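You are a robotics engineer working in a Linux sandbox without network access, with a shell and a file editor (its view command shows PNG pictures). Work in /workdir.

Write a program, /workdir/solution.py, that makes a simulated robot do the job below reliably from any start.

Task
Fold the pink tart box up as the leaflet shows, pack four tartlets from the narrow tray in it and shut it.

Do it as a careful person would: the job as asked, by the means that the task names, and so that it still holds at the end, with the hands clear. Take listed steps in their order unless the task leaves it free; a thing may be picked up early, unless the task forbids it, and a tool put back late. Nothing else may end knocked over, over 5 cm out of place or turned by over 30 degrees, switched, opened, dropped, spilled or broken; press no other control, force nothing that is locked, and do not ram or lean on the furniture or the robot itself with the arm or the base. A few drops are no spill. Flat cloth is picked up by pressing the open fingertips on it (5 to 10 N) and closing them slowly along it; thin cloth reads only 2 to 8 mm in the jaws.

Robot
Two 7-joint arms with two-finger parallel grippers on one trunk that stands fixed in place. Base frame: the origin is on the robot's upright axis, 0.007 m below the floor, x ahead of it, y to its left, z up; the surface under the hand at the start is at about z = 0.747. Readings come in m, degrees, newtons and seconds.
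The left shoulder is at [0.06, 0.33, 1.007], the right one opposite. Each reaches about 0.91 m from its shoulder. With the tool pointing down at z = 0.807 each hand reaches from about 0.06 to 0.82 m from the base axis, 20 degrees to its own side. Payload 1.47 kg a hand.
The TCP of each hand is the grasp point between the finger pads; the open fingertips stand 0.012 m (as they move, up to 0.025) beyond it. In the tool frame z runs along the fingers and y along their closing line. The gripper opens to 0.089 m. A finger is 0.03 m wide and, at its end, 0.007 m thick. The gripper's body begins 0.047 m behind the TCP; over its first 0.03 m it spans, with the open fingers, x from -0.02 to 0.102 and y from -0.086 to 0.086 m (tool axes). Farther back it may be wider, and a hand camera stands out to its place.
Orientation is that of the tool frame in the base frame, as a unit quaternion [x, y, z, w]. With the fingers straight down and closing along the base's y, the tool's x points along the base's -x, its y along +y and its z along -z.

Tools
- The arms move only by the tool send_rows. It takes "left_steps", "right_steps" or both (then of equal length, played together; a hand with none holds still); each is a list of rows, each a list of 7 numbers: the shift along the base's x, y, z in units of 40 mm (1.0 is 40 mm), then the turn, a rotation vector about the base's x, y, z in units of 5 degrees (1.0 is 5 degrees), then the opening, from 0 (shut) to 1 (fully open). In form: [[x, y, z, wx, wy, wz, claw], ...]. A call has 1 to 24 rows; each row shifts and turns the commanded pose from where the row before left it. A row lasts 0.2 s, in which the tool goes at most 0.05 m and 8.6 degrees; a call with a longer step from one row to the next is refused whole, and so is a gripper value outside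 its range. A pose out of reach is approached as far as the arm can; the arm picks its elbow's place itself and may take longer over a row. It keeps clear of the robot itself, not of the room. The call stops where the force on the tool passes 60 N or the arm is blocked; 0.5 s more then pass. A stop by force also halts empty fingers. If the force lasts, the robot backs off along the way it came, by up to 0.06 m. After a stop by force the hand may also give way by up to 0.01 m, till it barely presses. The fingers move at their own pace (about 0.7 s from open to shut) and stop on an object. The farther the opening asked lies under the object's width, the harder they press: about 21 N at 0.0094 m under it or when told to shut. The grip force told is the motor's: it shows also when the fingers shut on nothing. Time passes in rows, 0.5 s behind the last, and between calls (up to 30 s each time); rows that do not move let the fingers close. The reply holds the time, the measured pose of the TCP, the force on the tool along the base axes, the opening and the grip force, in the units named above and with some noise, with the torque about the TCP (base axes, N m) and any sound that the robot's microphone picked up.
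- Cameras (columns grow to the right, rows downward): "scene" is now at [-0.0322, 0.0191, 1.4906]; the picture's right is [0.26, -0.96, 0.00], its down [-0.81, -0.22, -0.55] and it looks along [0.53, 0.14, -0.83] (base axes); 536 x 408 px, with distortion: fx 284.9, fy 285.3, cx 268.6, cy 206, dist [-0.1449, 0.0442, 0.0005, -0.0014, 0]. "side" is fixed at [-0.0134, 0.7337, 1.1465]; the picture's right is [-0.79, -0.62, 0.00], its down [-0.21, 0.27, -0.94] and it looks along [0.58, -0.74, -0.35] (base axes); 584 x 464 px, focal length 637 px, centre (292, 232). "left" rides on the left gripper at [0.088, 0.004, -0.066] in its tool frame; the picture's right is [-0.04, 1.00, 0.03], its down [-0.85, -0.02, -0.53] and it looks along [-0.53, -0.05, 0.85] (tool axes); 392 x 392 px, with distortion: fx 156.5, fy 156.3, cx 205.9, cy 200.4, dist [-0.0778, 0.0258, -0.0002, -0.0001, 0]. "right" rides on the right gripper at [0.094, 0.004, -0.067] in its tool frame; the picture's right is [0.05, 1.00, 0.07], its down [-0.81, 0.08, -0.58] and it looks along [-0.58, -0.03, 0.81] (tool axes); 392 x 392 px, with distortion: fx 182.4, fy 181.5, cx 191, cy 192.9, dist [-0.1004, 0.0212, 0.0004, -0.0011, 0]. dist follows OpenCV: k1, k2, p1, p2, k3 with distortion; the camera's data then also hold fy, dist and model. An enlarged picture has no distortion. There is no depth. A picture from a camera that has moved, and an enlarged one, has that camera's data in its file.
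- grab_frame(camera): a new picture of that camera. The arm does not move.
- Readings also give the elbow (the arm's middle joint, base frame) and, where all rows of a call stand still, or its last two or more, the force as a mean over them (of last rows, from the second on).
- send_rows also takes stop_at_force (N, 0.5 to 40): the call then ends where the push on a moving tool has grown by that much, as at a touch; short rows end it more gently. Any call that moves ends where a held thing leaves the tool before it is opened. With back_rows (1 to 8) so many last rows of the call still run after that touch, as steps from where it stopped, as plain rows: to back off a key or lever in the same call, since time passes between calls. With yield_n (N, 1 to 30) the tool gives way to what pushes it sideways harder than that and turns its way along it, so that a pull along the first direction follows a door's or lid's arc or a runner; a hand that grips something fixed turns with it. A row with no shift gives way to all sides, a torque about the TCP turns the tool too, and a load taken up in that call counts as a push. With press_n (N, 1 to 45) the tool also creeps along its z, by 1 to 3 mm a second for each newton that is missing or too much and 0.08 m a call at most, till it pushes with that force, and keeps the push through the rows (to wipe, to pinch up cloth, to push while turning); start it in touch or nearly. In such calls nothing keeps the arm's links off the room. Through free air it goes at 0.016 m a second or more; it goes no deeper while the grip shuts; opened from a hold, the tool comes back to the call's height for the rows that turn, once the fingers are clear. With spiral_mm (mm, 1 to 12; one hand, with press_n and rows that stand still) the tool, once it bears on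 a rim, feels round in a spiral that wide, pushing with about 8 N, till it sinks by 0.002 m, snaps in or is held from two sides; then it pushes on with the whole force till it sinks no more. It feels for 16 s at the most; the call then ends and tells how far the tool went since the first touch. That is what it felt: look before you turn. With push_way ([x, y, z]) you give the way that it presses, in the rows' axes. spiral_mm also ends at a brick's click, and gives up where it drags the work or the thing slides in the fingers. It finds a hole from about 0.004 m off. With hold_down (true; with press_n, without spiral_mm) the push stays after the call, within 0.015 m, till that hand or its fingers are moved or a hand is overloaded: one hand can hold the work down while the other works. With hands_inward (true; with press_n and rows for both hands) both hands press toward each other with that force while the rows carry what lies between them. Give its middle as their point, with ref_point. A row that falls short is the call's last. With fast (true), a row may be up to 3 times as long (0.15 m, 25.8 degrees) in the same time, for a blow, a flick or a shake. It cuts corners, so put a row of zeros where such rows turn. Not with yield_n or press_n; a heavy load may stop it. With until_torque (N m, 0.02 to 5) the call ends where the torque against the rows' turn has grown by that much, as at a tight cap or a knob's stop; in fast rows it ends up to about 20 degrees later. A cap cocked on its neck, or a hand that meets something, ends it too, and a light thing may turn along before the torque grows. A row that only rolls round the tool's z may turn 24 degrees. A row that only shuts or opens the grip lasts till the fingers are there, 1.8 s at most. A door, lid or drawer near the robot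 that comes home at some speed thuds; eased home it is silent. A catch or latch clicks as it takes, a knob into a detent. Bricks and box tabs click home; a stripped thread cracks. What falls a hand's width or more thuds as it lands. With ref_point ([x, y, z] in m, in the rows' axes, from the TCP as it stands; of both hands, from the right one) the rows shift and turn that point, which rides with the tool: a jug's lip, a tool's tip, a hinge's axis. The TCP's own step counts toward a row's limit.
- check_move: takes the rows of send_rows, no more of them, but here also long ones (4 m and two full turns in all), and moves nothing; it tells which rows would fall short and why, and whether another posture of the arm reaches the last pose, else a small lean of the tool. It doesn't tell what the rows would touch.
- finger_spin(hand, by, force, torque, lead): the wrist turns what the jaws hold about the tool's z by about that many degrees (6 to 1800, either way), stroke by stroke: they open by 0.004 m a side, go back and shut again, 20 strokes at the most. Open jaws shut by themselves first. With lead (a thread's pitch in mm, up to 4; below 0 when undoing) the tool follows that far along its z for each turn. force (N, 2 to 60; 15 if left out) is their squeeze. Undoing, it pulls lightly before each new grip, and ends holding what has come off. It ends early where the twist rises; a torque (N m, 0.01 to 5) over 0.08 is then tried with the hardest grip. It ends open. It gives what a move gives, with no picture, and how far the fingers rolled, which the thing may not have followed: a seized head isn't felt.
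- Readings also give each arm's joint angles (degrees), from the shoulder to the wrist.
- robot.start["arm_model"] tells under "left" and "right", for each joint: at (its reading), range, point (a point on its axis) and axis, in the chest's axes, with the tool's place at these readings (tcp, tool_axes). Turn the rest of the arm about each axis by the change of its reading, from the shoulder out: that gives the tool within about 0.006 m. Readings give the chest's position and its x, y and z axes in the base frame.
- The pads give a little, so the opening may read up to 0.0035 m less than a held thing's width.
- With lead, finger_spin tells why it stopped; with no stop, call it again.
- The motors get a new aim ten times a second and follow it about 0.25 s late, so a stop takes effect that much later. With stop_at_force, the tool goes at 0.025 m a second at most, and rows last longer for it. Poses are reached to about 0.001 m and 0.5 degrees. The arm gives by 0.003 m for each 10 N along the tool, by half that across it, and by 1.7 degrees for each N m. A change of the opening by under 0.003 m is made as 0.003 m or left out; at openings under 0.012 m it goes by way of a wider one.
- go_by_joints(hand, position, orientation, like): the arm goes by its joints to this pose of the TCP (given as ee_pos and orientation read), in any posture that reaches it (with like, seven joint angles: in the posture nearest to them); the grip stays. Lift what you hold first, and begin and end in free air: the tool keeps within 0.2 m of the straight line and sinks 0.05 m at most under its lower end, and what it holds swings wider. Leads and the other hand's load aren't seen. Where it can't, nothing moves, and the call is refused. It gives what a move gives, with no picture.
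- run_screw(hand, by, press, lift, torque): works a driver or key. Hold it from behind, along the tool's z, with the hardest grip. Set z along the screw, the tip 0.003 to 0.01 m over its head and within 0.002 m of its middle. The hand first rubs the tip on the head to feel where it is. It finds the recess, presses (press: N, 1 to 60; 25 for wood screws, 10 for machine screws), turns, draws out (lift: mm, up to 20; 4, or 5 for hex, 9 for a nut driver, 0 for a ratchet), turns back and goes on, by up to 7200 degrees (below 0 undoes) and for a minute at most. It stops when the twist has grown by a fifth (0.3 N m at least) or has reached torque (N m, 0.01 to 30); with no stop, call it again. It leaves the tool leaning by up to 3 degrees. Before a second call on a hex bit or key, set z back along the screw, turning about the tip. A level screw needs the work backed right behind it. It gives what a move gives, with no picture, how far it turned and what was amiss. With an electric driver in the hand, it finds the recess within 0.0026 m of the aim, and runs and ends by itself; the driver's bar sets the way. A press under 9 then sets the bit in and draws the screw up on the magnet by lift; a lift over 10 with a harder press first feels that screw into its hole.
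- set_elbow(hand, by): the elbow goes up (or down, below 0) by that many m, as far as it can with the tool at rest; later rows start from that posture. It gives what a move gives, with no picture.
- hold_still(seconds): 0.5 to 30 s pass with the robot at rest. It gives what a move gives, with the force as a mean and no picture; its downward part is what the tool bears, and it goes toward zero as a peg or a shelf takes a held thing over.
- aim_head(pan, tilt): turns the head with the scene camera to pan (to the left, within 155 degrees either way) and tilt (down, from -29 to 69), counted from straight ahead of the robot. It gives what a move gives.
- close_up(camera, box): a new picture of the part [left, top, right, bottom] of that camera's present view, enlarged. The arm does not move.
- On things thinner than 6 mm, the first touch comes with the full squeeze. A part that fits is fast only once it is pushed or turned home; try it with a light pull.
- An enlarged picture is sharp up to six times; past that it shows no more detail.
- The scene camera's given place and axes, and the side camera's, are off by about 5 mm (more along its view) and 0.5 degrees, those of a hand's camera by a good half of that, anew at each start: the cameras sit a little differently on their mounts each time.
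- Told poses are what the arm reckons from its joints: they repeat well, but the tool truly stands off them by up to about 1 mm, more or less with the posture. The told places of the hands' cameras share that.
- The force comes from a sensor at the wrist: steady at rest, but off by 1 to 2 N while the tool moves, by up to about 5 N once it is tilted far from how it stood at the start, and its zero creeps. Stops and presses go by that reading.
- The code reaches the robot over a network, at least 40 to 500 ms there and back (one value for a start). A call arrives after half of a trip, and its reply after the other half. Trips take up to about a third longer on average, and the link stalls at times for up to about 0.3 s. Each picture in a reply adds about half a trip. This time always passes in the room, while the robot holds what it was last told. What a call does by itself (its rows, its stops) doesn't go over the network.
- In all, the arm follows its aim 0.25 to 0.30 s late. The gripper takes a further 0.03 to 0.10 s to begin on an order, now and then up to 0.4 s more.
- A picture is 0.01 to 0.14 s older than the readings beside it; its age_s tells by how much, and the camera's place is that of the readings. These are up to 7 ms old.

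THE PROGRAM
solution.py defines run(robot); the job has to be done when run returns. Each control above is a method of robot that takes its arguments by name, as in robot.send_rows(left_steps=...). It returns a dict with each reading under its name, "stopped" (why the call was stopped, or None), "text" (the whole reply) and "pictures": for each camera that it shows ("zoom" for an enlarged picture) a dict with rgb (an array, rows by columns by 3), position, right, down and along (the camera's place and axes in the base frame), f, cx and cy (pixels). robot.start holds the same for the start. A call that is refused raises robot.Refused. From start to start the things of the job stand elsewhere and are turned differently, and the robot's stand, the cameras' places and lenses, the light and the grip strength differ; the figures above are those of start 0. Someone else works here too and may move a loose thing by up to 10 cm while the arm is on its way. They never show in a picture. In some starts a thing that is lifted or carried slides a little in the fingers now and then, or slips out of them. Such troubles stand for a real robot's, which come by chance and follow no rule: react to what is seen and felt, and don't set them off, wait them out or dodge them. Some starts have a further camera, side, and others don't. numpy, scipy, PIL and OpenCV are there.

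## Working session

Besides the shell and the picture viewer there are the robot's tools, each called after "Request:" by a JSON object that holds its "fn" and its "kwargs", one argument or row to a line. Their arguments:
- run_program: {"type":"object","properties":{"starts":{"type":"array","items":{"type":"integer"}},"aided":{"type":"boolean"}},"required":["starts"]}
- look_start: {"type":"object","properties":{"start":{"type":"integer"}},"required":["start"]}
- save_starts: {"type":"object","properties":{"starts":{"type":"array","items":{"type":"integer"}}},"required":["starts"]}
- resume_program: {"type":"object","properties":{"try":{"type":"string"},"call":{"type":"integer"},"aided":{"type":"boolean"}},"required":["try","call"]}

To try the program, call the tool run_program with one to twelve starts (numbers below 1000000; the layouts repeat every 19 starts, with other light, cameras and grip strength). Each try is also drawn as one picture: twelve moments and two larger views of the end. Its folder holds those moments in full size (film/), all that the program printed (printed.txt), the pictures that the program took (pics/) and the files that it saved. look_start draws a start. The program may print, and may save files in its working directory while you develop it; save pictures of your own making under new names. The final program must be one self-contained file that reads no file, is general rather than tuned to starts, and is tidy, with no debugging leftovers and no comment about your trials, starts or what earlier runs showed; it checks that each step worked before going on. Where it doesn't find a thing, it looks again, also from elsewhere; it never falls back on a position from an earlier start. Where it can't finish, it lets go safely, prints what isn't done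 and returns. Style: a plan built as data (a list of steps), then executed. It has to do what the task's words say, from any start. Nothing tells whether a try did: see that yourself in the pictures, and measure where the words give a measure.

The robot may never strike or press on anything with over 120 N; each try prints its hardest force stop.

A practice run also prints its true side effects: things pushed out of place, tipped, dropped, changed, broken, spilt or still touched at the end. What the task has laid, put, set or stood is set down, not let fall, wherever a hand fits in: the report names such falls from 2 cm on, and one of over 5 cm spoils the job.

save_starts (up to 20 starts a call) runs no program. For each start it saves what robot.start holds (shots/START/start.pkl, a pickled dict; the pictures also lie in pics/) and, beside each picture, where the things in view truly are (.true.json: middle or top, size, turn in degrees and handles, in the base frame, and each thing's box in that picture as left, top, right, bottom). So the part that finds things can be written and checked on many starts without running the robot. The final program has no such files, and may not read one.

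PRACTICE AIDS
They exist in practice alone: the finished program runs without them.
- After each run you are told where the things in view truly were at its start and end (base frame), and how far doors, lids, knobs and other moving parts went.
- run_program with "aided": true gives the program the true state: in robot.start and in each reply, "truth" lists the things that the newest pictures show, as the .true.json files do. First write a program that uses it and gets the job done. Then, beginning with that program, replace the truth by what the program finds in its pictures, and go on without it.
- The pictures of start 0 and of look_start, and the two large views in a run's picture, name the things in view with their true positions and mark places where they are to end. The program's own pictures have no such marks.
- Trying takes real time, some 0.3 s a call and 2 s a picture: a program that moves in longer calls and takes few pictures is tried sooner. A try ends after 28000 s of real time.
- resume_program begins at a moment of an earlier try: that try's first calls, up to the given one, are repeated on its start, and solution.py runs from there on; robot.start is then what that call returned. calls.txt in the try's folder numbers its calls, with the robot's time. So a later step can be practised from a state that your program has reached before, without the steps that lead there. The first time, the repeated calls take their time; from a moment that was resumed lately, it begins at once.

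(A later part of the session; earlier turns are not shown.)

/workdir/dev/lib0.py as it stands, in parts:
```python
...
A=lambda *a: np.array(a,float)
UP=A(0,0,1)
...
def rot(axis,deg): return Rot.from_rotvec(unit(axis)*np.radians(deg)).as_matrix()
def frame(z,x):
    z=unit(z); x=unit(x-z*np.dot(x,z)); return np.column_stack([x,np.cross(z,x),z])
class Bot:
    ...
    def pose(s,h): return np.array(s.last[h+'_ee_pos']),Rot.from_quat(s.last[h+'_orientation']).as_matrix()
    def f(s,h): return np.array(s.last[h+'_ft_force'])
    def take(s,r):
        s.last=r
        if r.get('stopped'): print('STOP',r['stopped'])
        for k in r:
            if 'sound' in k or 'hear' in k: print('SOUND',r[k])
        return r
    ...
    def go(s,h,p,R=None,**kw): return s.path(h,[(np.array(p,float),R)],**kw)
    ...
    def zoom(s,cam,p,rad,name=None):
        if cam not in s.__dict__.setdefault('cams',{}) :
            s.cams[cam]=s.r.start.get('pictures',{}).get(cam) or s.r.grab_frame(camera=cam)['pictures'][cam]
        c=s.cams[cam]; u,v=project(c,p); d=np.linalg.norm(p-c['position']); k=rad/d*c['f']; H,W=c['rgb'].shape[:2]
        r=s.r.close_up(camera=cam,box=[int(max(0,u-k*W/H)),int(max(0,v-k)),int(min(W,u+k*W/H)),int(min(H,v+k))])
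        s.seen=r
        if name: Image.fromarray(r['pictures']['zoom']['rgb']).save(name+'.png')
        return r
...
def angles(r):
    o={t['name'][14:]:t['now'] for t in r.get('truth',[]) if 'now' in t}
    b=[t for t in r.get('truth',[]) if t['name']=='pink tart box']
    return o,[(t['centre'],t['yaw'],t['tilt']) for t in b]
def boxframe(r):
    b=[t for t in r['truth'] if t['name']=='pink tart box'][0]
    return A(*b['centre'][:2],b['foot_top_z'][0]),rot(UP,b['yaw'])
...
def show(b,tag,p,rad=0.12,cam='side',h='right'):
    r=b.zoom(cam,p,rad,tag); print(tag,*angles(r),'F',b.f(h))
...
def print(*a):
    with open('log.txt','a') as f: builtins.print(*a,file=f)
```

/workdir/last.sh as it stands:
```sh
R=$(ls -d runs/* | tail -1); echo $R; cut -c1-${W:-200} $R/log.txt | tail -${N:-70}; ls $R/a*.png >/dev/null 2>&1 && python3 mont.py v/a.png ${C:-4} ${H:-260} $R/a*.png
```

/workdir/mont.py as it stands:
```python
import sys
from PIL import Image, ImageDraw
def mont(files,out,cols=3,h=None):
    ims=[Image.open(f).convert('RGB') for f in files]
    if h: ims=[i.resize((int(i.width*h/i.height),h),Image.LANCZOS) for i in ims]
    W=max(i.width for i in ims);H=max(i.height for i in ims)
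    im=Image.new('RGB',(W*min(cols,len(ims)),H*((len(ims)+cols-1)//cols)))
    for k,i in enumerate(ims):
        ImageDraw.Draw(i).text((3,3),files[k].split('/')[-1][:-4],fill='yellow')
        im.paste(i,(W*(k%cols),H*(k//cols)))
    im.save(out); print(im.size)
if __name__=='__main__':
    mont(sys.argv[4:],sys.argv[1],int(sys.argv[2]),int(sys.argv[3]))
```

```bash
cd /workdir; bash last.sh
```

```text
runs/008_start0
a cmd [142.  40.   2.] tip [141.7  39.9   2.3] F [-0.1  0.1  0. ] L [ 6.4 -7.2 24.8] 31.2 0.0 [([0.437, -0.048, 0.748], -161.0, 0)]
a cmd [142.   40.   -0.2] tip [142.2  39.7   0.4] F [-0.3  0.2 -0.1] L [ 6.4 -7.1 24.6] 32.2 0.0 [([0.437, -0.048, 0.748], -161.0, 0)]
in cmd [137.   40.   -0.2] tip [138.9  39.7   0.5] F [3.2 0.2 0.9] L [ 5.6 -6.8 23.8] 33.1 0.1 [([0.438, -0.048, 0.748], -161.0, 0)]
in cmd [136.   40.   -0.2] tip [138.7  39.7   0.4] F [5.4 0.4 2.6] L [ 5.4 -6.7 24. ] 34.0 0.0 [([0.438, -0.048, 0.748], -161.0, 0)]
in cmd [135.   40.   -0.2] tip [138.6  39.7   0.4] F [7.2 0.5 4.1] L [ 5.5 -6.7 23.7] 34.9 0.0 [([0.438, -0.048, 0.748], -161.0, 0)]
in cmd [134.   40.   -0.2] tip [138.5  39.9   0.3] F [7.1 0.7 3.9] L [ 5.3 -6.9 23.5] 35.8 0.0 [([0.438, -0.048, 0.748], -161.0, 0)]
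in cmd [133.   40.   -0.2] tip [138.   40.4   0.2] F [8.6 0.5 5.1] L [ 5.1 -6.5 23.7] 36.7 -0.0 [([0.438, -0.048, 0.748], -161.0, 0)]
in cmd [132.   40.   -0.2] tip [137.4  40.5   0.1] F [9.7 0.9 6.5] L [ 4.7 -6.1 23.5] 37.6 -0.0 [([0.439, -0.048, 0.748], -161.0, 0)]
lift cmd [132.   40.    0.9] tip [136.9  40.9   0.3] F [8.2 2.3 2.7] L [ 4.7 -7.4 25.7] 39.0 0.0 [([0.439, -0.048, 0.748], -161.0, 0)]
lift cmd [132.   40.    1.8] tip [136.5  41.    0.4] F [7.1 2.6 0.1] L [ 4.3 -7.1 24.9] 39.9 0.1 [([0.439, -0.048, 0.748], -161.0, 0)]
lift cmd [131.9  40.    2.8] tip [136.5  41.4   1.6] F [6.1 2.2 0. ] L [ 4.3 -7.1 25.2] 40.8 1.5 [([0.439, -0.048, 0.748], -160.0, 0)]
lift cmd [131.9  40.    3.7] tip [136.4  41.5   1.9] F [ 5.8  2.1 -0.4] L [ 4.1 -6.8 25. ] 41.7 1.8 [([0.44, -0.048, 0.748], -160.0, 0)]
lift cmd [131.7  40.    5.5] tip [135.9  41.3   3.7] F [ 5.7  1.8 -0.5] L [ 3.6 -7.  25. ] 42.8 3.7 [([0.44, -0.048, 0.748], -160.0, 0)]
lift cmd [131.2  40.    9.2] tip [135.2  41.5   7.4] F [ 5.2  1.5 -0.7] L [ 4.1 -6.6 24.7] 44.3 7.9 [([0.44, -0.048, 0.748], -160.0, 0)]
lift cmd [130.2  40.   13.7] tip [134.4  41.8  12. ] F [ 5.3  3.9 -1.1] L [ 3.6 -6.6 24.5] 46.0 12.3 [([0.44, -0.048, 0.748], -160.0, 0)]
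a6 {'right side': 12.4, 'front wall': 0.0, 'right back ear': 0.0, 'wall top': -0.0, 'inner wall': -0.0, 'back wall': 0.0, 'right front ear': 0.0, 'left front ear': 0.0, 'left side': 0.0, 'right lid wi
lift cmd [128.8  40.   18.1] tip [128.8  39.7  17.6] F [-0.1  0.3 -0.2] L [ 3.2 -6.3 24.8] 48.4 0.1 [([0.44, -0.048, 0.748], -160.0, 0)]
lift cmd [127.   40.   22.4] tip [127.7  39.3  23.2] F [-0.1  0.3 -0.2] L [ 3.8 -6.1 24.4] 50.1 0.1 [([0.44, -0.048, 0.748], -160.0, 0)]
lift cmd [124.9  40.   26.5] tip [125.   40.2  26.7] F [-0.1  0.3 -0.2] L [ 3.5 -6.3 24.2] 51.8 0.1 [([0.44, -0.048, 0.748], -160.0, 0)]
lift cmd [122.4  40.   30.4] tip [122.2  40.1  30.7] F [-0.3  0.1  0. ] L [ 3.3 -6.2 24.6] 53.5 0.1 [([0.44, -0.048, 0.748], -160.0, 0)]
lift cmd [119.6  40.   33. ] tip [119.5  39.5  33.5] F [-0.2  0.3 -0.2] L [ 3.3 -6.2 24.7] 55.0 0.1 [([0.44, -0.048, 0.748], -160.0, 0)]
a11 {'front wall': 0.0, 'right side': 0.1, 'wall top': -0.0, 'right back ear': 0.0, 'inner wall': -0.0, 'back wall': 0.0, 'left front ear': 0.0, 'right front ear': 0.0, 'left side': 0.0, 'right lid wi
lift cmd [113.1  40.   33. ] tip [113.   40.3  34.1] F [ 0.1  0.2 -0.1] L [ 3.1 -6.3 24. ] 57.5 0.1 [([0.44, -0.048, 0.748], -160.0, 0)]
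lift cmd [105.5  40.   33. ] tip [105.3  40.   33.8] F [ 0.1  0.3 -0.1] L [ 3.5 -5.9 24. ] 59.8 0.1 [([0.44, -0.048, 0.748], -160.0, 0)]
lift cmd [97.1 40.  33. ] tip [96.8 40.1 33.8] F [-0.1  0.3  0. ] L [ 3.2 -5.9 23.9] 62.3 0.1 [([0.44, -0.048, 0.748], -160.0, 0)]
lift cmd [88.2 40.  33. ] tip [88.2 40.4 34. ] F [-0.2  0.3  0.2] L [ 3.2 -5.7 24.5] 64.8 0.1 [([0.44, -0.048, 0.748], -160.0, 0)]
lift cmd [79. 40. 33.] tip [78.4 40.6 33.4] F [-0.2  0.2  0. ] L [ 2.8 -5.6 24.2] 67.5 0.1 [([0.44, -0.048, 0.748], -160.0, 0)]
a16 {'front wall': 0.0, 'wall top': -0.0, 'right side': 0.1, 'back wall': 0.0, 'inner wall': -0.0, 'right back ear': 0.0, 'left front ear': 0.0, 'right front ear': 0.0, 'left side': 0.0, 'left back ea
back cmd [90. 40. 25.] tip [90.1 41.  25.8] F [-0.3  0.1  0. ] L [ 2.6 -5.6 23.9] 68.7 0.1 [([0.441, -0.048, 0.748], -160.0, 0)]
back cmd [100.  40.  25.] tip [100.1  41.   25.4] F [-0.1  0.   0. ] L [ 3.2 -6.3 24.7] 69.6 0.1 [([0.441, -0.048, 0.748], -160.0, 0)]
back cmd [110.  40.  25.] tip [110.2  41.2  25.8] F [0. 0. 0.] L [ 3.1 -6.3 24.5] 70.5 0.1 [([0.441, -0.048, 0.748], -160.0, 0)]
back cmd [120.  40.  25.] tip [119.6  41.5  25.5] F [-0.3  0.4 -0.2] L [ 3.  -5.7 23.9] 71.4 0.1 [([0.441, -0.048, 0.748], -160.0, 0)]
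back cmd [130.  40.  25.] tip [130.   41.5  25.6] F [-0.3  0.3  0. ] L [ 2.7 -5.1 23.4] 72.3 0.1 [([0.441, -0.048, 0.748], -160.0, 0)]
wait cmd [130.  40.  25.] tip [129.8  41.6  25.6] F [-0.2  0.3 -0.1] L [ 2.7 -5.3 23.7] 76.0 0.1 [([0.441, -0.049, 0.748], -160.0, 0)]
wait cmd [130.  40.  25.] tip [129.8  41.6  25.6] F [-0.2  0.3 -0.1] L [ 2.6 -5.3 23.7] 79.7 0.1 [([0.441, -0.049, 0.748], -160.0, 0)]
(981, 260)
```

```bash
cd /workdir && cat > dev/e2.py <<'E'
def run(robot):
    b=Bot(robot); t0=time.time()
    O,B=A(0.438,-0.048,0.747),rot(UP,-160.8); X,Y,Z=B.T
    W=lambda x,y,z:O+B@A(x,y,z)
    RR=rot(Y,4)@frame(-UP,Y)
    sg=np.sign(RR[:,1]@X)
    tip=A(-0.013,sg*0.0443,0.012)
    def rep(tag):
        b.take(robot.hold_still(seconds=0.5))
        p,R=b.pose('right'); q,Q=b.cmd['right']; F=B.T@np.array(b.last['right_mean force']); a=angles(b.last)[0].get('right side'); t=B.T@(p+R@tip-O)
        print(tag,'cmd',(B.T@(q+Q@tip-O)*1000).round(1),'tip',(t*1000).round(1),'F',F.round(2),b.last['t'],a,'T',round(F[0]*np.sin(np.radians(a))-F[2]*np.cos(np.radians(a)),2),angles(b.last)[1])
    b.take(robot.send_rows(left_steps=[[0]*7]*3,press_n=25,hold_down=True,push_way=[0,0,-1]))
    R0=rot(Z,-2)@RR
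    P=lambda x,z,R:(W(x,0.0,z)-R@tip,R)
    b.path('right',[P(0.142,0.003,R0),P(0.142,-0.0003,R0)])
    b.path('right',[P(0.134,-0.0003,R0)],v=0.003); rep('in')
    L=0.053; x=0.134
    path=[]
    for a in (3,6,10,15,22,30,38):
        ar=np.radians(a); h=L*np.sin(ar)
        path.append(P(0.086+(L-0.005)*np.cos(ar),(L-0.005)*np.sin(ar),rot(X,-min(20,np.degrees(np.arcsin(min(1,h/0.035)))))@R0))
    b.path('right',path); rep('lift')
    show(b,'a0',W(0.12,0.0,0.02),0.08)
    if angles(b.last)[0].get('right side')<8: return
    R1=path[-1][1]
    for x in (0.118,0.112,0.106):
        b.path('right',[P(x,0.030,R1)],v=0.004); rep('push')
    for x in (0.10,0.094,0.086):
        b.path('right',[P(x,0.034,RR)],v=0.004); rep('push')
    show(b,'a1',W(0.12,0.0,0.02),0.08)
    for x in (0.09,0.094,0.098,0.104,0.11,0.116,0.122,0.13):
        b.path('right',[P(x,0.034,RR)],v=0.004); rep('back')
    b.take(robot.hold_still(seconds=5)); rep('wait')
    for x in (0.11,0.10,0.09,0.08,0.07,0.065):
        b.path('right',[P(x,0.034,RR)],v=0.004); rep('push')
    show(b,'a2',W(0.12,0.0,0.02),0.08)
    b.take(robot.hold_still(seconds=5)); rep('wait')
    for x in (0.07,0.08,0.09,0.10,0.12):
        b.path('right',[P(x,0.034,RR)],v=0.004); rep('back')
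    for i in range(2):
        b.take(robot.hold_still(seconds=10)); rep('wait')
    show(b,'a3',W(0.12,0.0,0.02),0.08)
E
cat dev/lib0.py dev/e2.py > solution.py
```

```text
(no output)
```

Request:
{"fn": "resume_program", "kwargs": {
  "try": "006_start0",
  "call": 11,
  "aided": true
}}

```text
start 0: the program ran to its end; ended at 135 s after 69 calls; force stops 0; side effects: party box is still touched; picture: runs/009_start0/film.png
truly, at the start (base frame, m): pink tart box middle [0.437, -0.048, 0.748], turned -161.0 degrees; tartlet middle [0.451, 0.305, 0.762], turned 161.0 degrees; pink tart box inside top [0.437, -0.049, 0.749], turned -161.0 degrees; tartlet middle [0.525, 0.272, 0.762], turned -20.0 degrees; tartlet middle [0.379, 0.278, 0.762], turned 145.0 degrees; tartlet middle [0.593, 0.288, 0.762], turned 19.0 degrees; pump barrel middle [0.347, 0.425, 0.771], turned -139.0 degrees; pink tart box left side middle [0.544, -0.011, 0.748], turned to -0.0 degrees (shut 90.0, open 0.0); pink tart box front wall middle [0.399, 0.062, 0.748], turned to -0.0 degrees (shut 90.0, open 0.0); seal ring middle [0.29, 0.365, 0.751], turned -45.0 degrees; pink tart box left front ear middle [0.506, 0.099, 0.748], turned to -0.0 degrees (shut 90.0, open 0.0); plunger spring middle [0.455, 0.381, 0.759], turned -77.0 degrees; pink tart box wall top middle [0.389, 0.09, 0.748], turned to -0.0 degrees (shut 90.0, open 0.0); narrow tray middle [0.492, 0.284, 0.751], turned -95.0 degrees; pink tart box inner wall middle [0.38, 0.118, 0.748], turned to -0.0 degrees (shut 90.0, open 0.0); pink tart box right side middle [0.33, -0.085, 0.748], turned to -0.0 degrees (shut 90.0, open 0.0)
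truly, at the end (base frame, m): pink tart box middle [0.454, -0.045, 0.748], turned -158.0 degrees; tartlet middle [0.451, 0.305, 0.762], turned 161.0 degrees; pink tart box inside top [0.454, -0.046, 0.749], turned -158.0 degrees; tartlet middle [0.525, 0.272, 0.762], turned -20.0 degrees; tartlet middle [0.379, 0.278, 0.762], turned 145.0 degrees; tartlet middle [0.593, 0.288, 0.762], turned 19.0 degrees; pink tart box right side middle [0.354, -0.085, 0.764], turned to 35.6 degrees (shut 90.0, open 0.0); pink tart box front wall middle [0.41, 0.063, 0.748], turned to 0.0 degrees (shut 90.0, open 0.0); pink tart box wall top middle [0.399, 0.091, 0.748], turned to -0.0 degrees (shut 90.0, open 0.0); pink tart box inner wall middle [0.388, 0.117, 0.748], turned to -0.0 degrees (shut 90.0, open 0.0); pink tart box right front ear middle [0.31, 0.023, 0.763], turned to 0.0 degrees (shut 90.0, open 0.0); pink tart box right back ear middle [0.397, -0.193, 0.763], turned to 0.0 degrees (shut 90.0, open 0.0); pink tart box left front ear middle [0.515, 0.105, 0.748], turned to 0.0 degrees (shut 90.0, open 0.0); pink tart box left side middle [0.559, -0.002, 0.748], turned to 0.0 degrees (shut 90.0, open 0.0); pink tart box back wall middle [0.498, -0.153, 0.748], turned to 0.0 degrees (shut 90.0, open 0.0); pink tart box left back ear middle [0.602, -0.11, 0.748], turned to 0.1 degrees (shut 90.0, open 0.0)
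truly, parts that move: pink tart box left side turns from 90 (shut) to 0 (open) degrees: -0 at the start, -0 to -0 on the way, 0 at the end; pink tart box front wall turns from 90 (shut) to 0 (open) degrees: -0 at the start, -0 to -0 on the way, 0 at the end; pink tart box left front ear turns from 90 (shut) to 0 (open) degrees: -0 at the start, -0 to -0 on the way, 0 at the end; pink tart box wall top turns from 90 (shut) to 0 (open) degrees: -0 at the start, -0 to -0 on the way, -0 at the end; pink tart box inner wall turns from 90 (shut) to 0 (open) degrees: -0 at the start, -0 to -0 on the way, -0 at the end; pink tart box right side turns from 90 (shut) to 0 (open) degrees: -0 at the start, -0 to 70.1 on the way, 35.6 at the end; pink tart box right back ear turns from 90 (shut) to 0 (open) degrees: 0 at the start, 0 to 0 on the way, 0 at the end; pink tart box right front ear turns from 90 (shut) to 0 (open) degrees: 0 at the start, 0 to 0 on the way, 0 at the end
```

```bash
cd /workdir; W=130 bash last.sh
```

```text
runs/009_start0
in cmd [134.   -0.   -0.3] tip [139.4  -0.4   0.4] F [8.62 1.15 7.54] 33.9 -0.0 T -7.54 [([0.437, -0.048, 0.748], -161.0, 0)]
lift cmd [123.8  -0.   29.6] tip [129.8   1.1  28.8] F [10.12  3.1   2.66] 37.2 29.5 T 2.67 [([0.44, -0.048, 0.748], -160.0, 0)]
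a0 {'right side': 29.5, 'front wall': 0.0, 'wall top': 0.0, 'right back ear': 0.0, 'inner wall': 0.0, 'right front ear': 0.0, 'lef
push cmd [118.   0.  30.] tip [125.8   1.7  29.5] F [12.37  5.66  4.42] 40.0 30.2 T 2.4 [([0.444, -0.047, 0.748], -160.0, 0)]
push cmd [112.   0.  30.] tip [122.    1.6  30.3] F [15.87  5.52  6.89] 42.4 31.0 T 2.27 [([0.447, -0.046, 0.748], -160.0, 0)]
push cmd [106.  -0.  30.] tip [117.7   2.7  29.8] F [18.47  7.03  8.24] 44.6 30.6 T 2.31 [([0.451, -0.044, 0.748], -159.0, 0)]
push cmd [100.   0.  34.] tip [103.4  -0.3  34.1] F [6.09 0.98 4.37] 47.3 50.4 T 1.91 [([0.454, -0.043, 0.748], -158.0, 0)]
push cmd [94.  0. 34.] tip [96.2 -0.6 34.4] F [3.84 0.92 2.46] 49.6 59.4 T 2.05 [([0.454, -0.043, 0.748], -158.0, 0)]
push cmd [86.  0. 34.] tip [86.9 -0.4 34.2] F [2.59 0.15 1.76] 51.8 70.1 T 1.84 [([0.454, -0.043, 0.748], -158.0, 0)]
a1 {'right side': 70.1, 'front wall': 0.0, 'wall top': -0.0, 'right front ear': 0.0, 'inner wall': 0.0, 'right back ear': 0.0, 'le
back cmd [90. -0. 34.] tip [89.9  0.1 34.2] F [ 1.11  0.91 -0.88] 54.2 66.5 T 1.37 [([0.454, -0.043, 0.748], -158.0, 0)]
back cmd [94.  0. 34.] tip [93.4 -0.6 34.3] F [ 0.78 -0.36 -0.67] 56.3 62.8 T 1.0 [([0.454, -0.043, 0.748], -158.0, 0)]
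back cmd [98. -0. 34.] tip [98.1 -0.6 34. ] F [ 0.63  0.49 -0.49] 58.4 57.4 T 0.79 [([0.454, -0.043, 0.748], -158.0, 0)]
back cmd [104.   0.  34.] tip [103.6  -0.3  34.4] F [ 0.81  0.3  -0.47] 60.7 50.8 T 0.93 [([0.454, -0.043, 0.748], -158.0, 0)]
back cmd [110.  -0.  34.] tip [109.8  -0.   34.8] F [ 0.36  0.61 -0.12] 63.0 42.3 T 0.33 [([0.454, -0.043, 0.748], -158.0, 0)]
back cmd [116.   0.  34.] tip [115.5   0.1  34.2] F [-0.21  0.46  0.03] 65.2 35.8 T -0.15 [([0.454, -0.043, 0.748], -158.0, 0)]
back cmd [122.  -0.  34.] tip [121.7   0.1  34.6] F [-0.09  0.4  -0.1 ] 67.5 35.8 T 0.03 [([0.454, -0.043, 0.748], -158.0, 0)]
back cmd [130.   0.  34.] tip [128.9   0.   34.8] F [-0.24  0.33  0.09] 69.7 35.8 T -0.21 [([0.454, -0.043, 0.748], -158.0, 0)]
wait cmd [130.   0.  34.] tip [128.9   0.   34.8] F [-0.25  0.31  0.06] 76.5 35.8 T -0.2 [([0.454, -0.043, 0.748], -158.0, 0)]
push cmd [110.  -0.  34.] tip [109.7   0.3  34.5] F [-0.06  0.36 -0.13] 79.3 35.8 T 0.07 [([0.454, -0.044, 0.748], -158.0, 0)]
push cmd [100.   0.  34.] tip [99.6  0.2 34.7] F [-0.15  0.24  0.  ] 81.8 35.8 T -0.09 [([0.454, -0.044, 0.748], -158.0, 0)]
push cmd [90. -0. 34.] tip [89.8  0.3 34.4] F [-0.13  0.46 -0.08] 84.3 35.8 T -0.01 [([0.454, -0.044, 0.748], -158.0, 0)]
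push cmd [80. -0. 34.] tip [79.9  0.1 34.8] F [-0.02  0.41 -0.13] 86.8 35.8 T 0.1 [([0.454, -0.044, 0.748], -158.0, 0)]
push cmd [70.  0. 34.] tip [70.6 -0.4 34.2] F [ 0.01  0.52 -0.15] 89.3 35.8 T 0.13 [([0.454, -0.044, 0.748], -158.0, 0)]
push cmd [65. -0. 34.] tip [65.1 -0.1 34.2] F [-0.06  0.28 -0.02] 91.5 35.8 T -0.02 [([0.454, -0.044, 0.748], -158.0, 0)]
a2 {'front wall': 0.0, 'right side': 35.8, 'wall top': -0.0, 'inner wall': -0.0, 'right front ear': 0.0, 'back wall': 0.0, 'right 
wait cmd [65. -0. 34.] tip [65.1 -0.1 34.2] F [ 0.11  0.33 -0.03] 98.7 35.8 T 0.09 [([0.454, -0.044, 0.748], -158.0, 0)]
back cmd [70.  0. 34.] tip [69.9  0.4 34.5] F [-0.19  0.32 -0.1 ] 100.9 35.8 T -0.03 [([0.454, -0.044, 0.748], -158.0, 0)]
back cmd [80. -0. 34.] tip [80.3  0.  34.3] F [ 0.04  0.42 -0.01] 103.3 35.8 T 0.03 [([0.454, -0.044, 0.748], -158.0, 0)]
back cmd [90. -0. 34.] tip [90.   0.1 34.6] F [-0.05  0.41 -0.08] 105.8 35.8 T 0.04 [([0.454, -0.044, 0.748], -158.0, 0)]
back cmd [100.   0.  34.] tip [99.3  0.1 34.8] F [-0.13  0.37  0.  ] 108.3 35.8 T -0.08 [([0.454, -0.044, 0.748], -158.0, 0)]
back cmd [120.  -0.  34.] tip [119.8  -0.3  34.9] F [-0.08  0.42  0.07] 111.1 35.6 T -0.1 [([0.454, -0.044, 0.748], -158.0, 0)]
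wait cmd [120.  -0.  34.] tip [119.7  -0.2  34.9] F [-0.05  0.4   0.02] 123.0 35.6 T -0.05 [([0.454, -0.045, 0.748], -158.0, 0)]
wait cmd [120.  -0.  34.] tip [119.7  -0.2  34.9] F [-0.05  0.29  0.03] 134.7 35.6 T -0.05 [([0.454, -0.045, 0.748], -158.0, 0)]
a3 {'right side': 35.6, 'front wall': 0.0, 'wall top': -0.0, 'inner wall': -0.0, 'right front ear': 0.0, 'right back ear': 0.0, 'l
(1308, 260)
```

View /workdir/v/a.png

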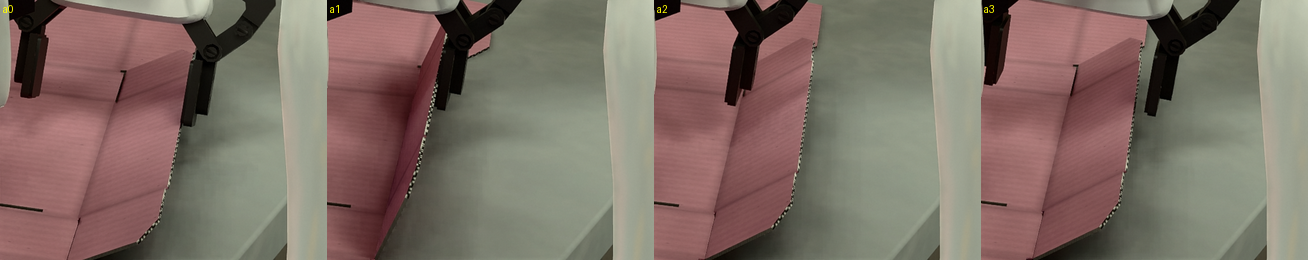

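```bash
cd /workdir && grep -n "" runs/009_start0/calls.txt | sed -n '44,47p'; cat > dev/e3.py <<'E'
def run(robot):
    b=Bot(robot); t0=time.time()
    O,B=A(0.454,-0.044,0.747),rot(UP,-158); X,Y,Z=B.T
    W=lambda x,y,z:O+B@A(x,y,z)
    RR=frame(-UP,Y)
    sg=np.sign(RR[:,1]@X)
    tip=A(0,sg*0.0443,0.012)
    def rep(tag,w=0.5):
        b.take(robot.hold_still(seconds=w))
        p,R=b.pose('right'); q,Q=b.cmd['right']; F=B.T@np.array(b.last['right_mean force']); a=angles(b.last)[0].get('right side'); t=B.T@(p+R@tip-O)
        print(tag,'tip',(t*1000).round(1),'F',F.round(2),b.last['t'],a,'T',round(F[0]*np.sin(np.radians(a))-F[2]*np.cos(np.radians(a)),2),angles(b.last)[1])
    P=lambda x,z,R=RR:(W(x,0.0,z)-R@tip,R)
    def arc(a,r=0.042):
        a=np.radians(a); return P(0.086+r*np.cos(a)+0.001*np.sin(a),0.001+r*np.sin(a)-0.001*np.cos(a))
    b.path('right',[P(0.14,0.034),P(0.14,0.024)]+[(arc(a,0.053)[0]-UP*0.010,RR) for a in (40,50,60,70,80,90)]); rep('90')
    b.path('right',[(arc(a,0.056)[0]-UP*0.010,RR) for a in (80,70,60,50)]+[P(0.14,0.03)]); rep('rest')
    b.path('right',[(arc(a,0.053)[0]-UP*0.010,RR) for a in (50,60,70,80,90)]); rep('90'); rep('90',3); rep('90',10)
    b.path('right',[(arc(a,0.056)[0]-UP*0.010,RR) for a in (80,70,60,50)]+[P(0.14,0.03)]); rep('rest')
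    b.path('right',[(arc(a,0.053)[0]-UP*0.010,RR) for a in (50,60,70,80,90)]+[arc(100),arc(110)]); rep('110')
    b.path('right',[arc(100),arc(90),arc(75),P(0.12,0.038)]); rep('rest')
    for m in (125,125,140,160):
        aa=list(np.linspace(90,m,6))
        b.path('right',[arc(a) for a in aa]); rep(str(m))
        b.path('right',[arc(a) for a in aa[::-1]]+[P(0.115,0.04)]); rep('rest')
    rep('rest',10)
    show(b,'a3',W(0.08,0.0,0.02),0.14)
E
cat dev/lib0.py dev/e3.py > solution.py
```

```text
44:44 65.2 s hold_still
45:45 66.3 s send_rows
46:46 67.5 s hold_still
47:47 68.5 s send_rows
```

Request:
{"fn": "resume_program", "kwargs": {
  "try": "009_start0",
  "call": 47,
  "aided": true
}}

```text
start 0: the program ran to its end; ended at 138 s after 33 calls; force stops 0; side effects: party box is still touched; picture: runs/010_start0/film.png
truly, at the start (base frame, m): pink tart box middle [0.437, -0.048, 0.748], turned -161.0 degrees; tartlet middle [0.451, 0.305, 0.762], turned 161.0 degrees; pink tart box inside top [0.437, -0.049, 0.749], turned -161.0 degrees; tartlet middle [0.525, 0.272, 0.762], turned -20.0 degrees; tartlet middle [0.379, 0.278, 0.762], turned 145.0 degrees; tartlet middle [0.593, 0.288, 0.762], turned 19.0 degrees; pump barrel middle [0.347, 0.425, 0.771], turned -139.0 degrees; pink tart box left side middle [0.544, -0.011, 0.748], turned to -0.0 degrees (shut 90.0, open 0.0); pink tart box front wall middle [0.399, 0.062, 0.748], turned to -0.0 degrees (shut 90.0, open 0.0); seal ring middle [0.29, 0.365, 0.751], turned -45.0 degrees; pink tart box left front ear middle [0.506, 0.099, 0.748], turned to -0.0 degrees (shut 90.0, open 0.0); plunger spring middle [0.455, 0.381, 0.759], turned -77.0 degrees; pink tart box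 wall top middle [0.389, 0.09, 0.748], turned to -0.0 degrees (shut 90.0, open 0.0); narrow tray middle [0.492, 0.284, 0.751], turned -95.0 degrees; pink tart box inner wall middle [0.38, 0.118, 0.748], turned to -0.0 degrees (shut 90.0, open 0.0); pink tart box right side middle [0.33, -0.085, 0.748], turned to -0.0 degrees (shut 90.0, open 0.0)
truly, at the end (base frame, m): pink tart box middle [0.456, -0.044, 0.748], turned -158.0 degrees; tartlet middle [0.451, 0.305, 0.762], turned 161.0 degrees; pink tart box inside top [0.456, -0.045, 0.749], turned -158.0 degrees; tartlet middle [0.525, 0.272, 0.762], turned -20.0 degrees; tartlet middle [0.379, 0.278, 0.762], turned 145.0 degrees; tartlet middle [0.593, 0.288, 0.762], turned 19.0 degrees; pink tart box right side middle [0.373, -0.078, 0.775], turned to 82.3 degrees (shut 90.0, open 0.0); pink tart box front wall middle [0.411, 0.064, 0.748], turned to 0.0 degrees (shut 90.0, open 0.0); pink tart box wall top middle [0.4, 0.091, 0.748], turned to -0.0 degrees (shut 90.0, open 0.0); pink tart box right front ear middle [0.324, 0.027, 0.774], turned to -10.7 degrees (shut 90.0, open 0.0); pink tart box inner wall middle [0.389, 0.118, 0.748], turned to -0.0 degrees (shut 90.0, open 0.0); pink tart box right back ear middle [0.412, -0.187, 0.774], turned to -10.7 degrees (shut 90.0, open 0.0); pink tart box left front ear middle [0.516, 0.107, 0.748], turned to 0.0 degrees (shut 90.0, open 0.0); pink tart box left side middle [0.561, -0.001, 0.748], turned to 0.0 degrees (shut 90.0, open 0.0); pink tart box back wall middle [0.501, -0.152, 0.748], turned to 0.0 degrees (shut 90.0, open 0.0); pink tart box left back ear middle [0.604, -0.108, 0.748], turned to 0.1 degrees (shut 90.0, open 0.0)
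truly, parts that move: pink tart box left side turns from 90 (shut) to 0 (open) degrees: -0 at the start, -0 to -0 on the way, 0 at the end; pink tart box front wall turns from 90 (shut) to 0 (open) degrees: -0 at the start, -0 to -0 on the way, 0 at the end; pink tart box left front ear turns from 90 (shut) to 0 (open) degrees: -0 at the start, -0 to -0 on the way, 0 at the end; pink tart box wall top turns from 90 (shut) to 0 (open) degrees: -0 at the start, -0 to -0 on the way, -0 at the end; pink tart box inner wall turns from 90 (shut) to 0 (open) degrees: -0 at the start, -0 to -0 on the way, -0 at the end; pink tart box right side turns from 90 (shut) to 0 (open) degrees: -0 at the start, -0 to 150.9 on the way, 82.3 at the end; pink tart box right back ear turns from 90 (shut) to 0 (open) degrees: 0 at the start, -28.8 to 0 on the way, -10.7 at the end; pink tart box right front ear turns from 90 (shut) to 0 (open) degrees: 0 at the start, -28.9 to 0 on the way, -10.7 at the end
```

```bash
cd /workdir; W=130 bash last.sh
```

```text
runs/010_start0
90 tip [92.7  0.6 41.8] F [12.89  2.02  3.77] 72.0 83.1 T 12.34 [([0.454, -0.043, 0.748], -158.0, 0)]
rest tip [140.1   0.5  30. ] F [-0.22  0.28 -0.06] 74.9 42.4 T -0.1 [([0.454, -0.043, 0.748], -158.0, 0)]
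90 tip [91.5  0.6 41.8] F [13.48  2.16  4.2 ] 77.7 84.2 T 12.99 [([0.454, -0.043, 0.748], -158.0, 0)]
90 tip [91.4  0.6 41.8] F [13.28  2.22  4.05] 81.4 84.2 T 12.8 [([0.454, -0.043, 0.748], -158.0, 0)]
90 tip [91.4  1.  42. ] F [13.07  2.4   3.97] 92.1 84.1 T 12.59 [([0.454, -0.043, 0.748], -158.0, 0)]
rest tip [140.6   0.4  29.7] F [-0.21  0.36 -0.07] 95.0 48.3 T -0.11 [([0.454, -0.044, 0.748], -158.0, 0)]
110 tip [80.2  0.5 40. ] F [26.35  3.92 14.15] 98.2 98.8 T 28.2 [([0.454, -0.044, 0.748], -158.0, 0)]
rest tip [121.    0.   37.7] F [-0.01  0.49 -0.1 ] 100.9 53.2 T 0.05 [([0.455, -0.044, 0.748], -158.0, 0)]
125 tip [71.4  0.7 37.5] F [34.52  7.04 24.06] 104.0 111.9 T 41.0 [([0.455, -0.044, 0.748], -158.0, 0)]
rest tip [116.    0.6  39.7] F [-0.07  0.17 -0.14] 107.2 60.5 T 0.01 [([0.455, -0.044, 0.748], -158.0, 0)]
125 tip [71.2  1.2 37.2] F [34.18  6.42 23.02] 110.3 111.8 T 40.29 [([0.455, -0.044, 0.748], -158.0, 0)]
rest tip [115.2   0.3  39.8] F [ 0.04  0.22 -0.07] 113.6 63.1 T 0.06 [([0.455, -0.044, 0.748], -158.0, 0)]
140 tip [55.5  1.3 29.6] F [3.88 3.71 4.75] 116.7 134.9 T 6.1 [([0.456, -0.044, 0.748], -158.0, 0)]
rest tip [115.6   0.7  39.9] F [-0.    0.42 -0.12] 120.0 72.9 T 0.03 [([0.456, -0.044, 0.748], -158.0, 0)]
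160 tip [48.7  4.2 20.6] F [13.88  9.98 16.36] 123.1 150.9 T 21.04 [([0.456, -0.044, 0.748], -158.0, 0)]
rest tip [116.2   0.5  39.9] F [-0.17  0.31 -0.17] 126.3 82.3 T -0.14 [([0.456, -0.044, 0.748], -158.0, 0)]
rest tip [116.2   0.5  39.9] F [-0.16  0.26 -0.17] 137.0 82.3 T -0.14 [([0.456, -0.044, 0.748], -158.0, 0)]
a3 {'right side': 82.3, 'front wall': 0.0, 'wall top': -0.0, 'right front ear': -10.7, 'inner wall': -0.0, 'right back ear': -10.7
(327, 260)
```

```bash
cd /workdir && R=runs/010_start0; python3 - <<'E'
from PIL import Image
import glob
fs=sorted(glob.glob('/workdir/runs/010_start0/film/*.png')); print([f.split('/')[-1] for f in fs], Image.open(fs[0]).size)
E
python3 mont.py v/a.png 3 400 $R/film/0[3789]* $R/film/10* $R/a3.png
```

```text
['00_28s.png', '01_40s.png', '02_46s.png', '03_57s.png', '04_63s.png', '05_74s.png', '06_81s.png', '07_98s.png', '08_104s.png', '09_117s.png', '10_123s.png', '11_138s.png'] (640, 400)
(1920, 800)
```

View /workdir/v/a.png

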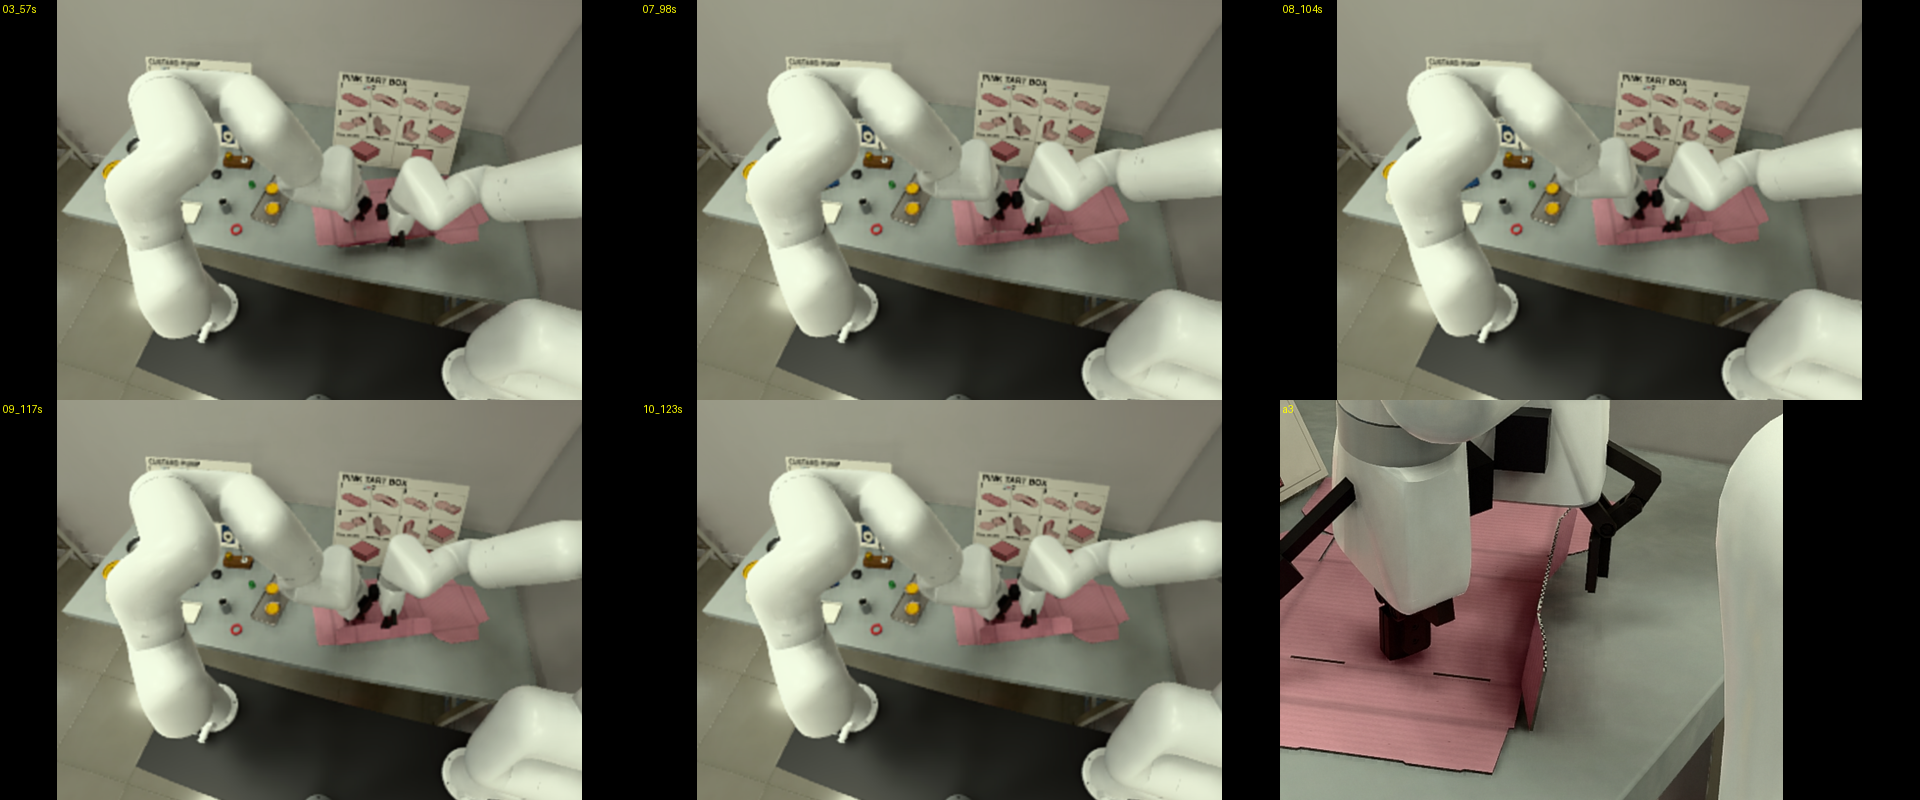

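```bash
cd /workdir && cat > dev/e3.py <<'E'
def run(robot):
    b=Bot(robot); t0=time.time()
    O,B=A(0.454,-0.044,0.747),rot(UP,-158); X,Y,Z=B.T
    W=lambda x,y,z:O+B@A(x,y,z)
    RR=frame(-UP,Y)
    sg=np.sign(RR[:,1]@X)
    tip=A(0,sg*0.0443,0.012)
    def rep(tag,w=0):
        if w: b.take(robot.hold_still(seconds=w))
        p,R=b.pose('right'); q,Q=b.cmd['right']; F=B.T@b.f('right'); an=angles(b.last)[0]; a=an.get('right side'); t=B.T@(p+R@tip-O)
        print(tag,'F',F.round(1),b.last['t'],round(time.time()-t0),a,'T',round(F[0]*np.sin(np.radians(a))-F[2]*np.cos(np.radians(a)),1),an.get('right front ear'),an.get('front wall'))
    P=lambda x,z,R=RR:(W(x,0.05,z)-R@tip,R)
    def arc(a,r=0.045):
        a=np.radians(a); return P(0.086+r*np.cos(a)+0.001*np.sin(a),0.001+r*np.sin(a)-0.001*np.cos(a))
    b.path('right',[P(0.14,0.034),P(0.14,0.024)]+[(arc(a,0.053)[0]-UP*0.008,RR) for a in (40,50,60,70,80,90)])
    for m,ws in ((120,(0,1,2,4,8,16,30)),(135,(0,10)),(145,(0,10)),(155,(0,10)),(165,(0,10))):
      for w in ws:
        aa=list(np.linspace(90,m,4))
        b.path('right',[arc(a) for a in aa]); rep(str(m),w)
        b.path('right',[arc(a) for a in aa[::-1]]+[P(0.118,0.038)]); rep('     rest')
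    rep('rest',20)
    show(b,'a3',W(0.08,0.0,0.02),0.14)
E
cat dev/lib0.py dev/e3.py > solution.py
```

```text
(no output)
```

Request:
{"fn": "resume_program", "kwargs": {
  "try": "009_start0",
  "call": 47,
  "aided": true
}}

```text
start 0: the program ran to its end; ended at 248 s after 44 calls; force stops 0; side effects: party box is still touched; picture: runs/011_start0/film.png
truly, at the start (base frame, m): pink tart box middle [0.437, -0.048, 0.748], turned -161.0 degrees; tartlet middle [0.451, 0.305, 0.762], turned 161.0 degrees; pink tart box inside top [0.437, -0.049, 0.749], turned -161.0 degrees; tartlet middle [0.525, 0.272, 0.762], turned -20.0 degrees; tartlet middle [0.379, 0.278, 0.762], turned 145.0 degrees; tartlet middle [0.593, 0.288, 0.762], turned 19.0 degrees; pump barrel middle [0.347, 0.425, 0.771], turned -139.0 degrees; pink tart box left side middle [0.544, -0.011, 0.748], turned to -0.0 degrees (shut 90.0, open 0.0); pink tart box front wall middle [0.399, 0.062, 0.748], turned to -0.0 degrees (shut 90.0, open 0.0); seal ring middle [0.29, 0.365, 0.751], turned -45.0 degrees; pink tart box left front ear middle [0.506, 0.099, 0.748], turned to -0.0 degrees (shut 90.0, open 0.0); plunger spring middle [0.455, 0.381, 0.759], turned -77.0 degrees; pink tart box wall top middle [0.389, 0.09, 0.748], turned to -0.0 degrees (shut 90.0, open 0.0); narrow tray middle [0.492, 0.284, 0.751], turned -95.0 degrees; pink tart box inner wall middle [0.38, 0.118, 0.748], turned to -0.0 degrees (shut 90.0, open 0.0); pink tart box right side middle [0.33, -0.085, 0.748], turned to -0.0 degrees (shut 90.0, open 0.0)
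truly, at the end (base frame, m): pink tart box middle [0.455, -0.046, 0.748], turned -158.0 degrees; tartlet middle [0.451, 0.305, 0.762], turned 161.0 degrees; pink tart box inside top [0.455, -0.047, 0.749], turned -158.0 degrees; tartlet middle [0.525, 0.272, 0.762], turned -20.0 degrees; tartlet middle [0.379, 0.278, 0.762], turned 145.0 degrees; tartlet middle [0.593, 0.288, 0.762], turned 19.0 degrees; pink tart box right side middle [0.378, -0.078, 0.775], turned to 96.6 degrees (shut 90.0, open 0.0); pink tart box front wall middle [0.41, 0.062, 0.748], turned to 0.0 degrees (shut 90.0, open 0.0); pink tart box right back ear middle [0.402, -0.185, 0.777], turned to -41.8 degrees (shut 90.0, open 0.0); pink tart box wall top middle [0.399, 0.089, 0.748], turned to -0.0 degrees (shut 90.0, open 0.0); pink tart box right front ear middle [0.318, 0.016, 0.777], turned to -41.6 degrees (shut 90.0, open 0.0); pink tart box inner wall middle [0.388, 0.116, 0.748], turned to 0.0 degrees (shut 90.0, open 0.0); pink tart box back wall middle [0.499, -0.154, 0.748], turned to 0.0 degrees (shut 90.0, open 0.0); pink tart box left front ear middle [0.514, 0.105, 0.748], turned to 0.0 degrees (shut 90.0, open 0.0); pink tart box left side middle [0.559, -0.003, 0.748], turned to 0.0 degrees (shut 90.0, open 0.0); pink tart box right lid wing middle [0.448, -0.301, 0.748], turned to 0.0 degrees (shut 90.0, open 0.0)
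truly, parts that move: pink tart box left side turns from 90 (shut) to 0 (open) degrees: -0 at the start, -0 to -0 on the way, 0 at the end; pink tart box front wall turns from 90 (shut) to 0 (open) degrees: -0 at the start, -0 to -0 on the way, 0 at the end; pink tart box left front ear turns from 90 (shut) to 0 (open) degrees: -0 at the start, -0 to -0 on the way, 0 at the end; pink tart box wall top turns from 90 (shut) to 0 (open) degrees: -0 at the start, -0 to -0 on the way, -0 at the end; pink tart box inner wall turns from 90 (shut) to 0 (open) degrees: -0 at the start, -0 to -0 on the way, 0 at the end; pink tart box right side turns from 90 (shut) to 0 (open) degrees: -0 at the start, -0 to 161.7 on the way, 96.6 at the end; pink tart box right front ear turns from 90 (shut) to 0 (open) degrees: 0 at the start, -73.9 to 0 on the way, -41.6 at the end; pink tart box right back ear turns from 90 (shut) to 0 (open) degrees: 0 at the start, -74.2 to 0 on the way, -41.8 at the end
```

```bash
cd /workdir; W=130 bash last.sh
```

```text
runs/011_start0
120 F [1.5 0.9 1.7] 72.5 5 117.1 T 2.1 0.0 0.0
     rest F [ 0.   0.1 -0.2] 74.3 7 59.0 T 0.1 0.0 0.0
120 F [ 1.1 -0.3  1.3] 77.5 11 117.1 T 1.5 0.0 0.0
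     rest F [0.2 0.6 0. ] 79.2 13 64.8 T 0.2 0.0 0.0
120 F [0.7 0.8 1.3] 83.3 18 117.1 T 1.2 0.0 0.0
     rest F [ 0.1 -0.  -0.3] 85.0 20 67.6 T 0.2 0.0 0.0
120 F [0.8 1.  1.5] 91.2 28 117.4 T 1.4 0.0 0.0
     rest F [0.1 0.6 0.2] 92.9 30 68.8 T 0.1 0.0 0.0
120 F [0.9 1.1 1.2] 103.1 42 116.8 T 1.3 0.0 0.0
     rest F [0.  0.9 0.1] 104.8 45 68.8 T -0.0 0.0 0.0
120 F [1.3 1.3 0.9] 122.9 66 117.3 T 1.6 0.0 0.0
     rest F [ 0.2  0.5 -0.1] 124.6 69 68.9 T 0.2 0.0 0.0
120 F [1.4 1.1 0.7] 156.8 108 117.4 T 1.6 0.0 0.0
     rest F [ 0.4  0.1 -0.4] 158.5 111 69.0 T 0.5 0.0 0.0
135 F [1.7 0.2 0.6] 160.0 113 132.9 T 1.6 0.0 0.0
     rest F [-0.2 -0.1  0.5] 161.7 115 72.3 T -0.3 0.0 0.0
135 F [0.7 0.2 1.5] 173.8 129 132.6 T 1.6 0.0 0.0
     rest F [-0.1  0.5  0. ] 175.6 132 78.5 T -0.1 0.0 0.0
145 F [3.1 0.6 3.9] 177.1 134 141.0 T 5.0 -4.1 0.0
     rest F [0. 0. 0.] 178.8 136 80.6 T 0.0 -0.4 0.0
145 F [2.3 0.5 2.6] 191.0 149 141.8 T 3.5 -8.3 0.0
     rest F [ 0.1 -0.1  0. ] 192.7 151 84.4 T 0.1 -0.3 0.0
155 F [6.9 0.8 9.1] 194.2 153 147.6 T 11.4 -15.5 0.0
     rest F [0.1 0.3 0.3] 195.9 156 85.8 T 0.1 -7.3 0.0
155 F [3.3 0.3 4.6] 208.2 173 151.8 T 5.6 -36.2 0.0
     rest F [ 0.2 -0.2 -0.1] 209.9 175 90.6 T 0.2 -16.8 0.0
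165 F [ 8.6  1.4 15.4] 211.4 177 154.5 T 17.6 -37.0 0.0
     rest F [ 0.2  0.1 -0.2] 213.2 180 91.7 T 0.2 -28.0 0.0
165 F [3.1 0.5 5.4] 225.4 195 161.7 T 6.1 -73.9 0.0
     rest F [ 0.1  0.5 -0.2] 227.1 198 96.7 T 0.1 -41.6 0.0
rest F [-0.2  0.4  0. ] 247.7 222 96.6 T -0.2 -41.6 0.0
a3 {'right side': 96.6, 'front wall': 0.0, 'right back ear': -41.8, 'wall top': -0.0, 'right front ear': -41.6, 'inner wall': 0.0,
(327, 260)
```

```bash
cd /workdir && cat > dev/e4.py <<'E'
import pickle
def run(robot):
    b=Bot(robot)
    O,B=boxframe(robot.start); X,Y,Z=B.T
    W=lambda x,y,z:O+B@A(x,y,z)
    c=robot.start['pictures']['right']; p,R=b.pose('right')
    cp=R.T@(c['position']-p); ca=R.T@c['along']
    R1=rot(Y,-1*np.degrees(np.arcsin(-ca[0]))*0.5)@frame(-UP,X)
    if (R1@ca)[2]>-0.9: R1=rot(Y,np.degrees(np.arcsin(-ca[0]))*0.5)@frame(-UP,X)
    b.go('right',W(0.04,0.06,0.42)-R1@cp,R1)
    b.take(robot.hold_still(seconds=1))
    b.cams={'right':robot.grab_frame(camera='right')['pictures']['right']}
    out=[b.cams['right']]
    for y in (-0.14,0.12,0.29):
        for x in (-0.08,0.08):
            t=time.time(); r=b.zoom('right',W(x,y,0),0.11); out.append(r['pictures']['zoom']); print(time.time()-t,list(r),r['text'])
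    pickle.dump(out,open('z.pkl','wb'))
    print(b.last['text'])
    p,R=b.pose('right')
    t=time.time()
    r=robot.go_by_joints(hand='right',position=[0.4,-0.2,0.95],orientation=list(Rot.from_matrix(frame(-UP,Y)).as_quat()),like=[20,-10,0,130,0,50,110]); print(time.time()-t,r['text'])
    r=robot.check_move(right_steps=[[5,0,0,0,0,0,1],[5,0,0,0,0,0,1]]); print({k:v for k,v in r.items() if k!='truth'})
    r=robot.check_move(right_steps=[[-1,5,3.4,0,0,0,1],[0,3,0,0,0,0,1],[0,1,0,0,0,0,1],[0,1,0,0,0,0,1],[0,1,0,0,0,0,1]]); print({k:v for k,v in r.items() if k!='truth'})
E
cat dev/lib0.py dev/e4.py > solution.py
```

```text
(no output)
```

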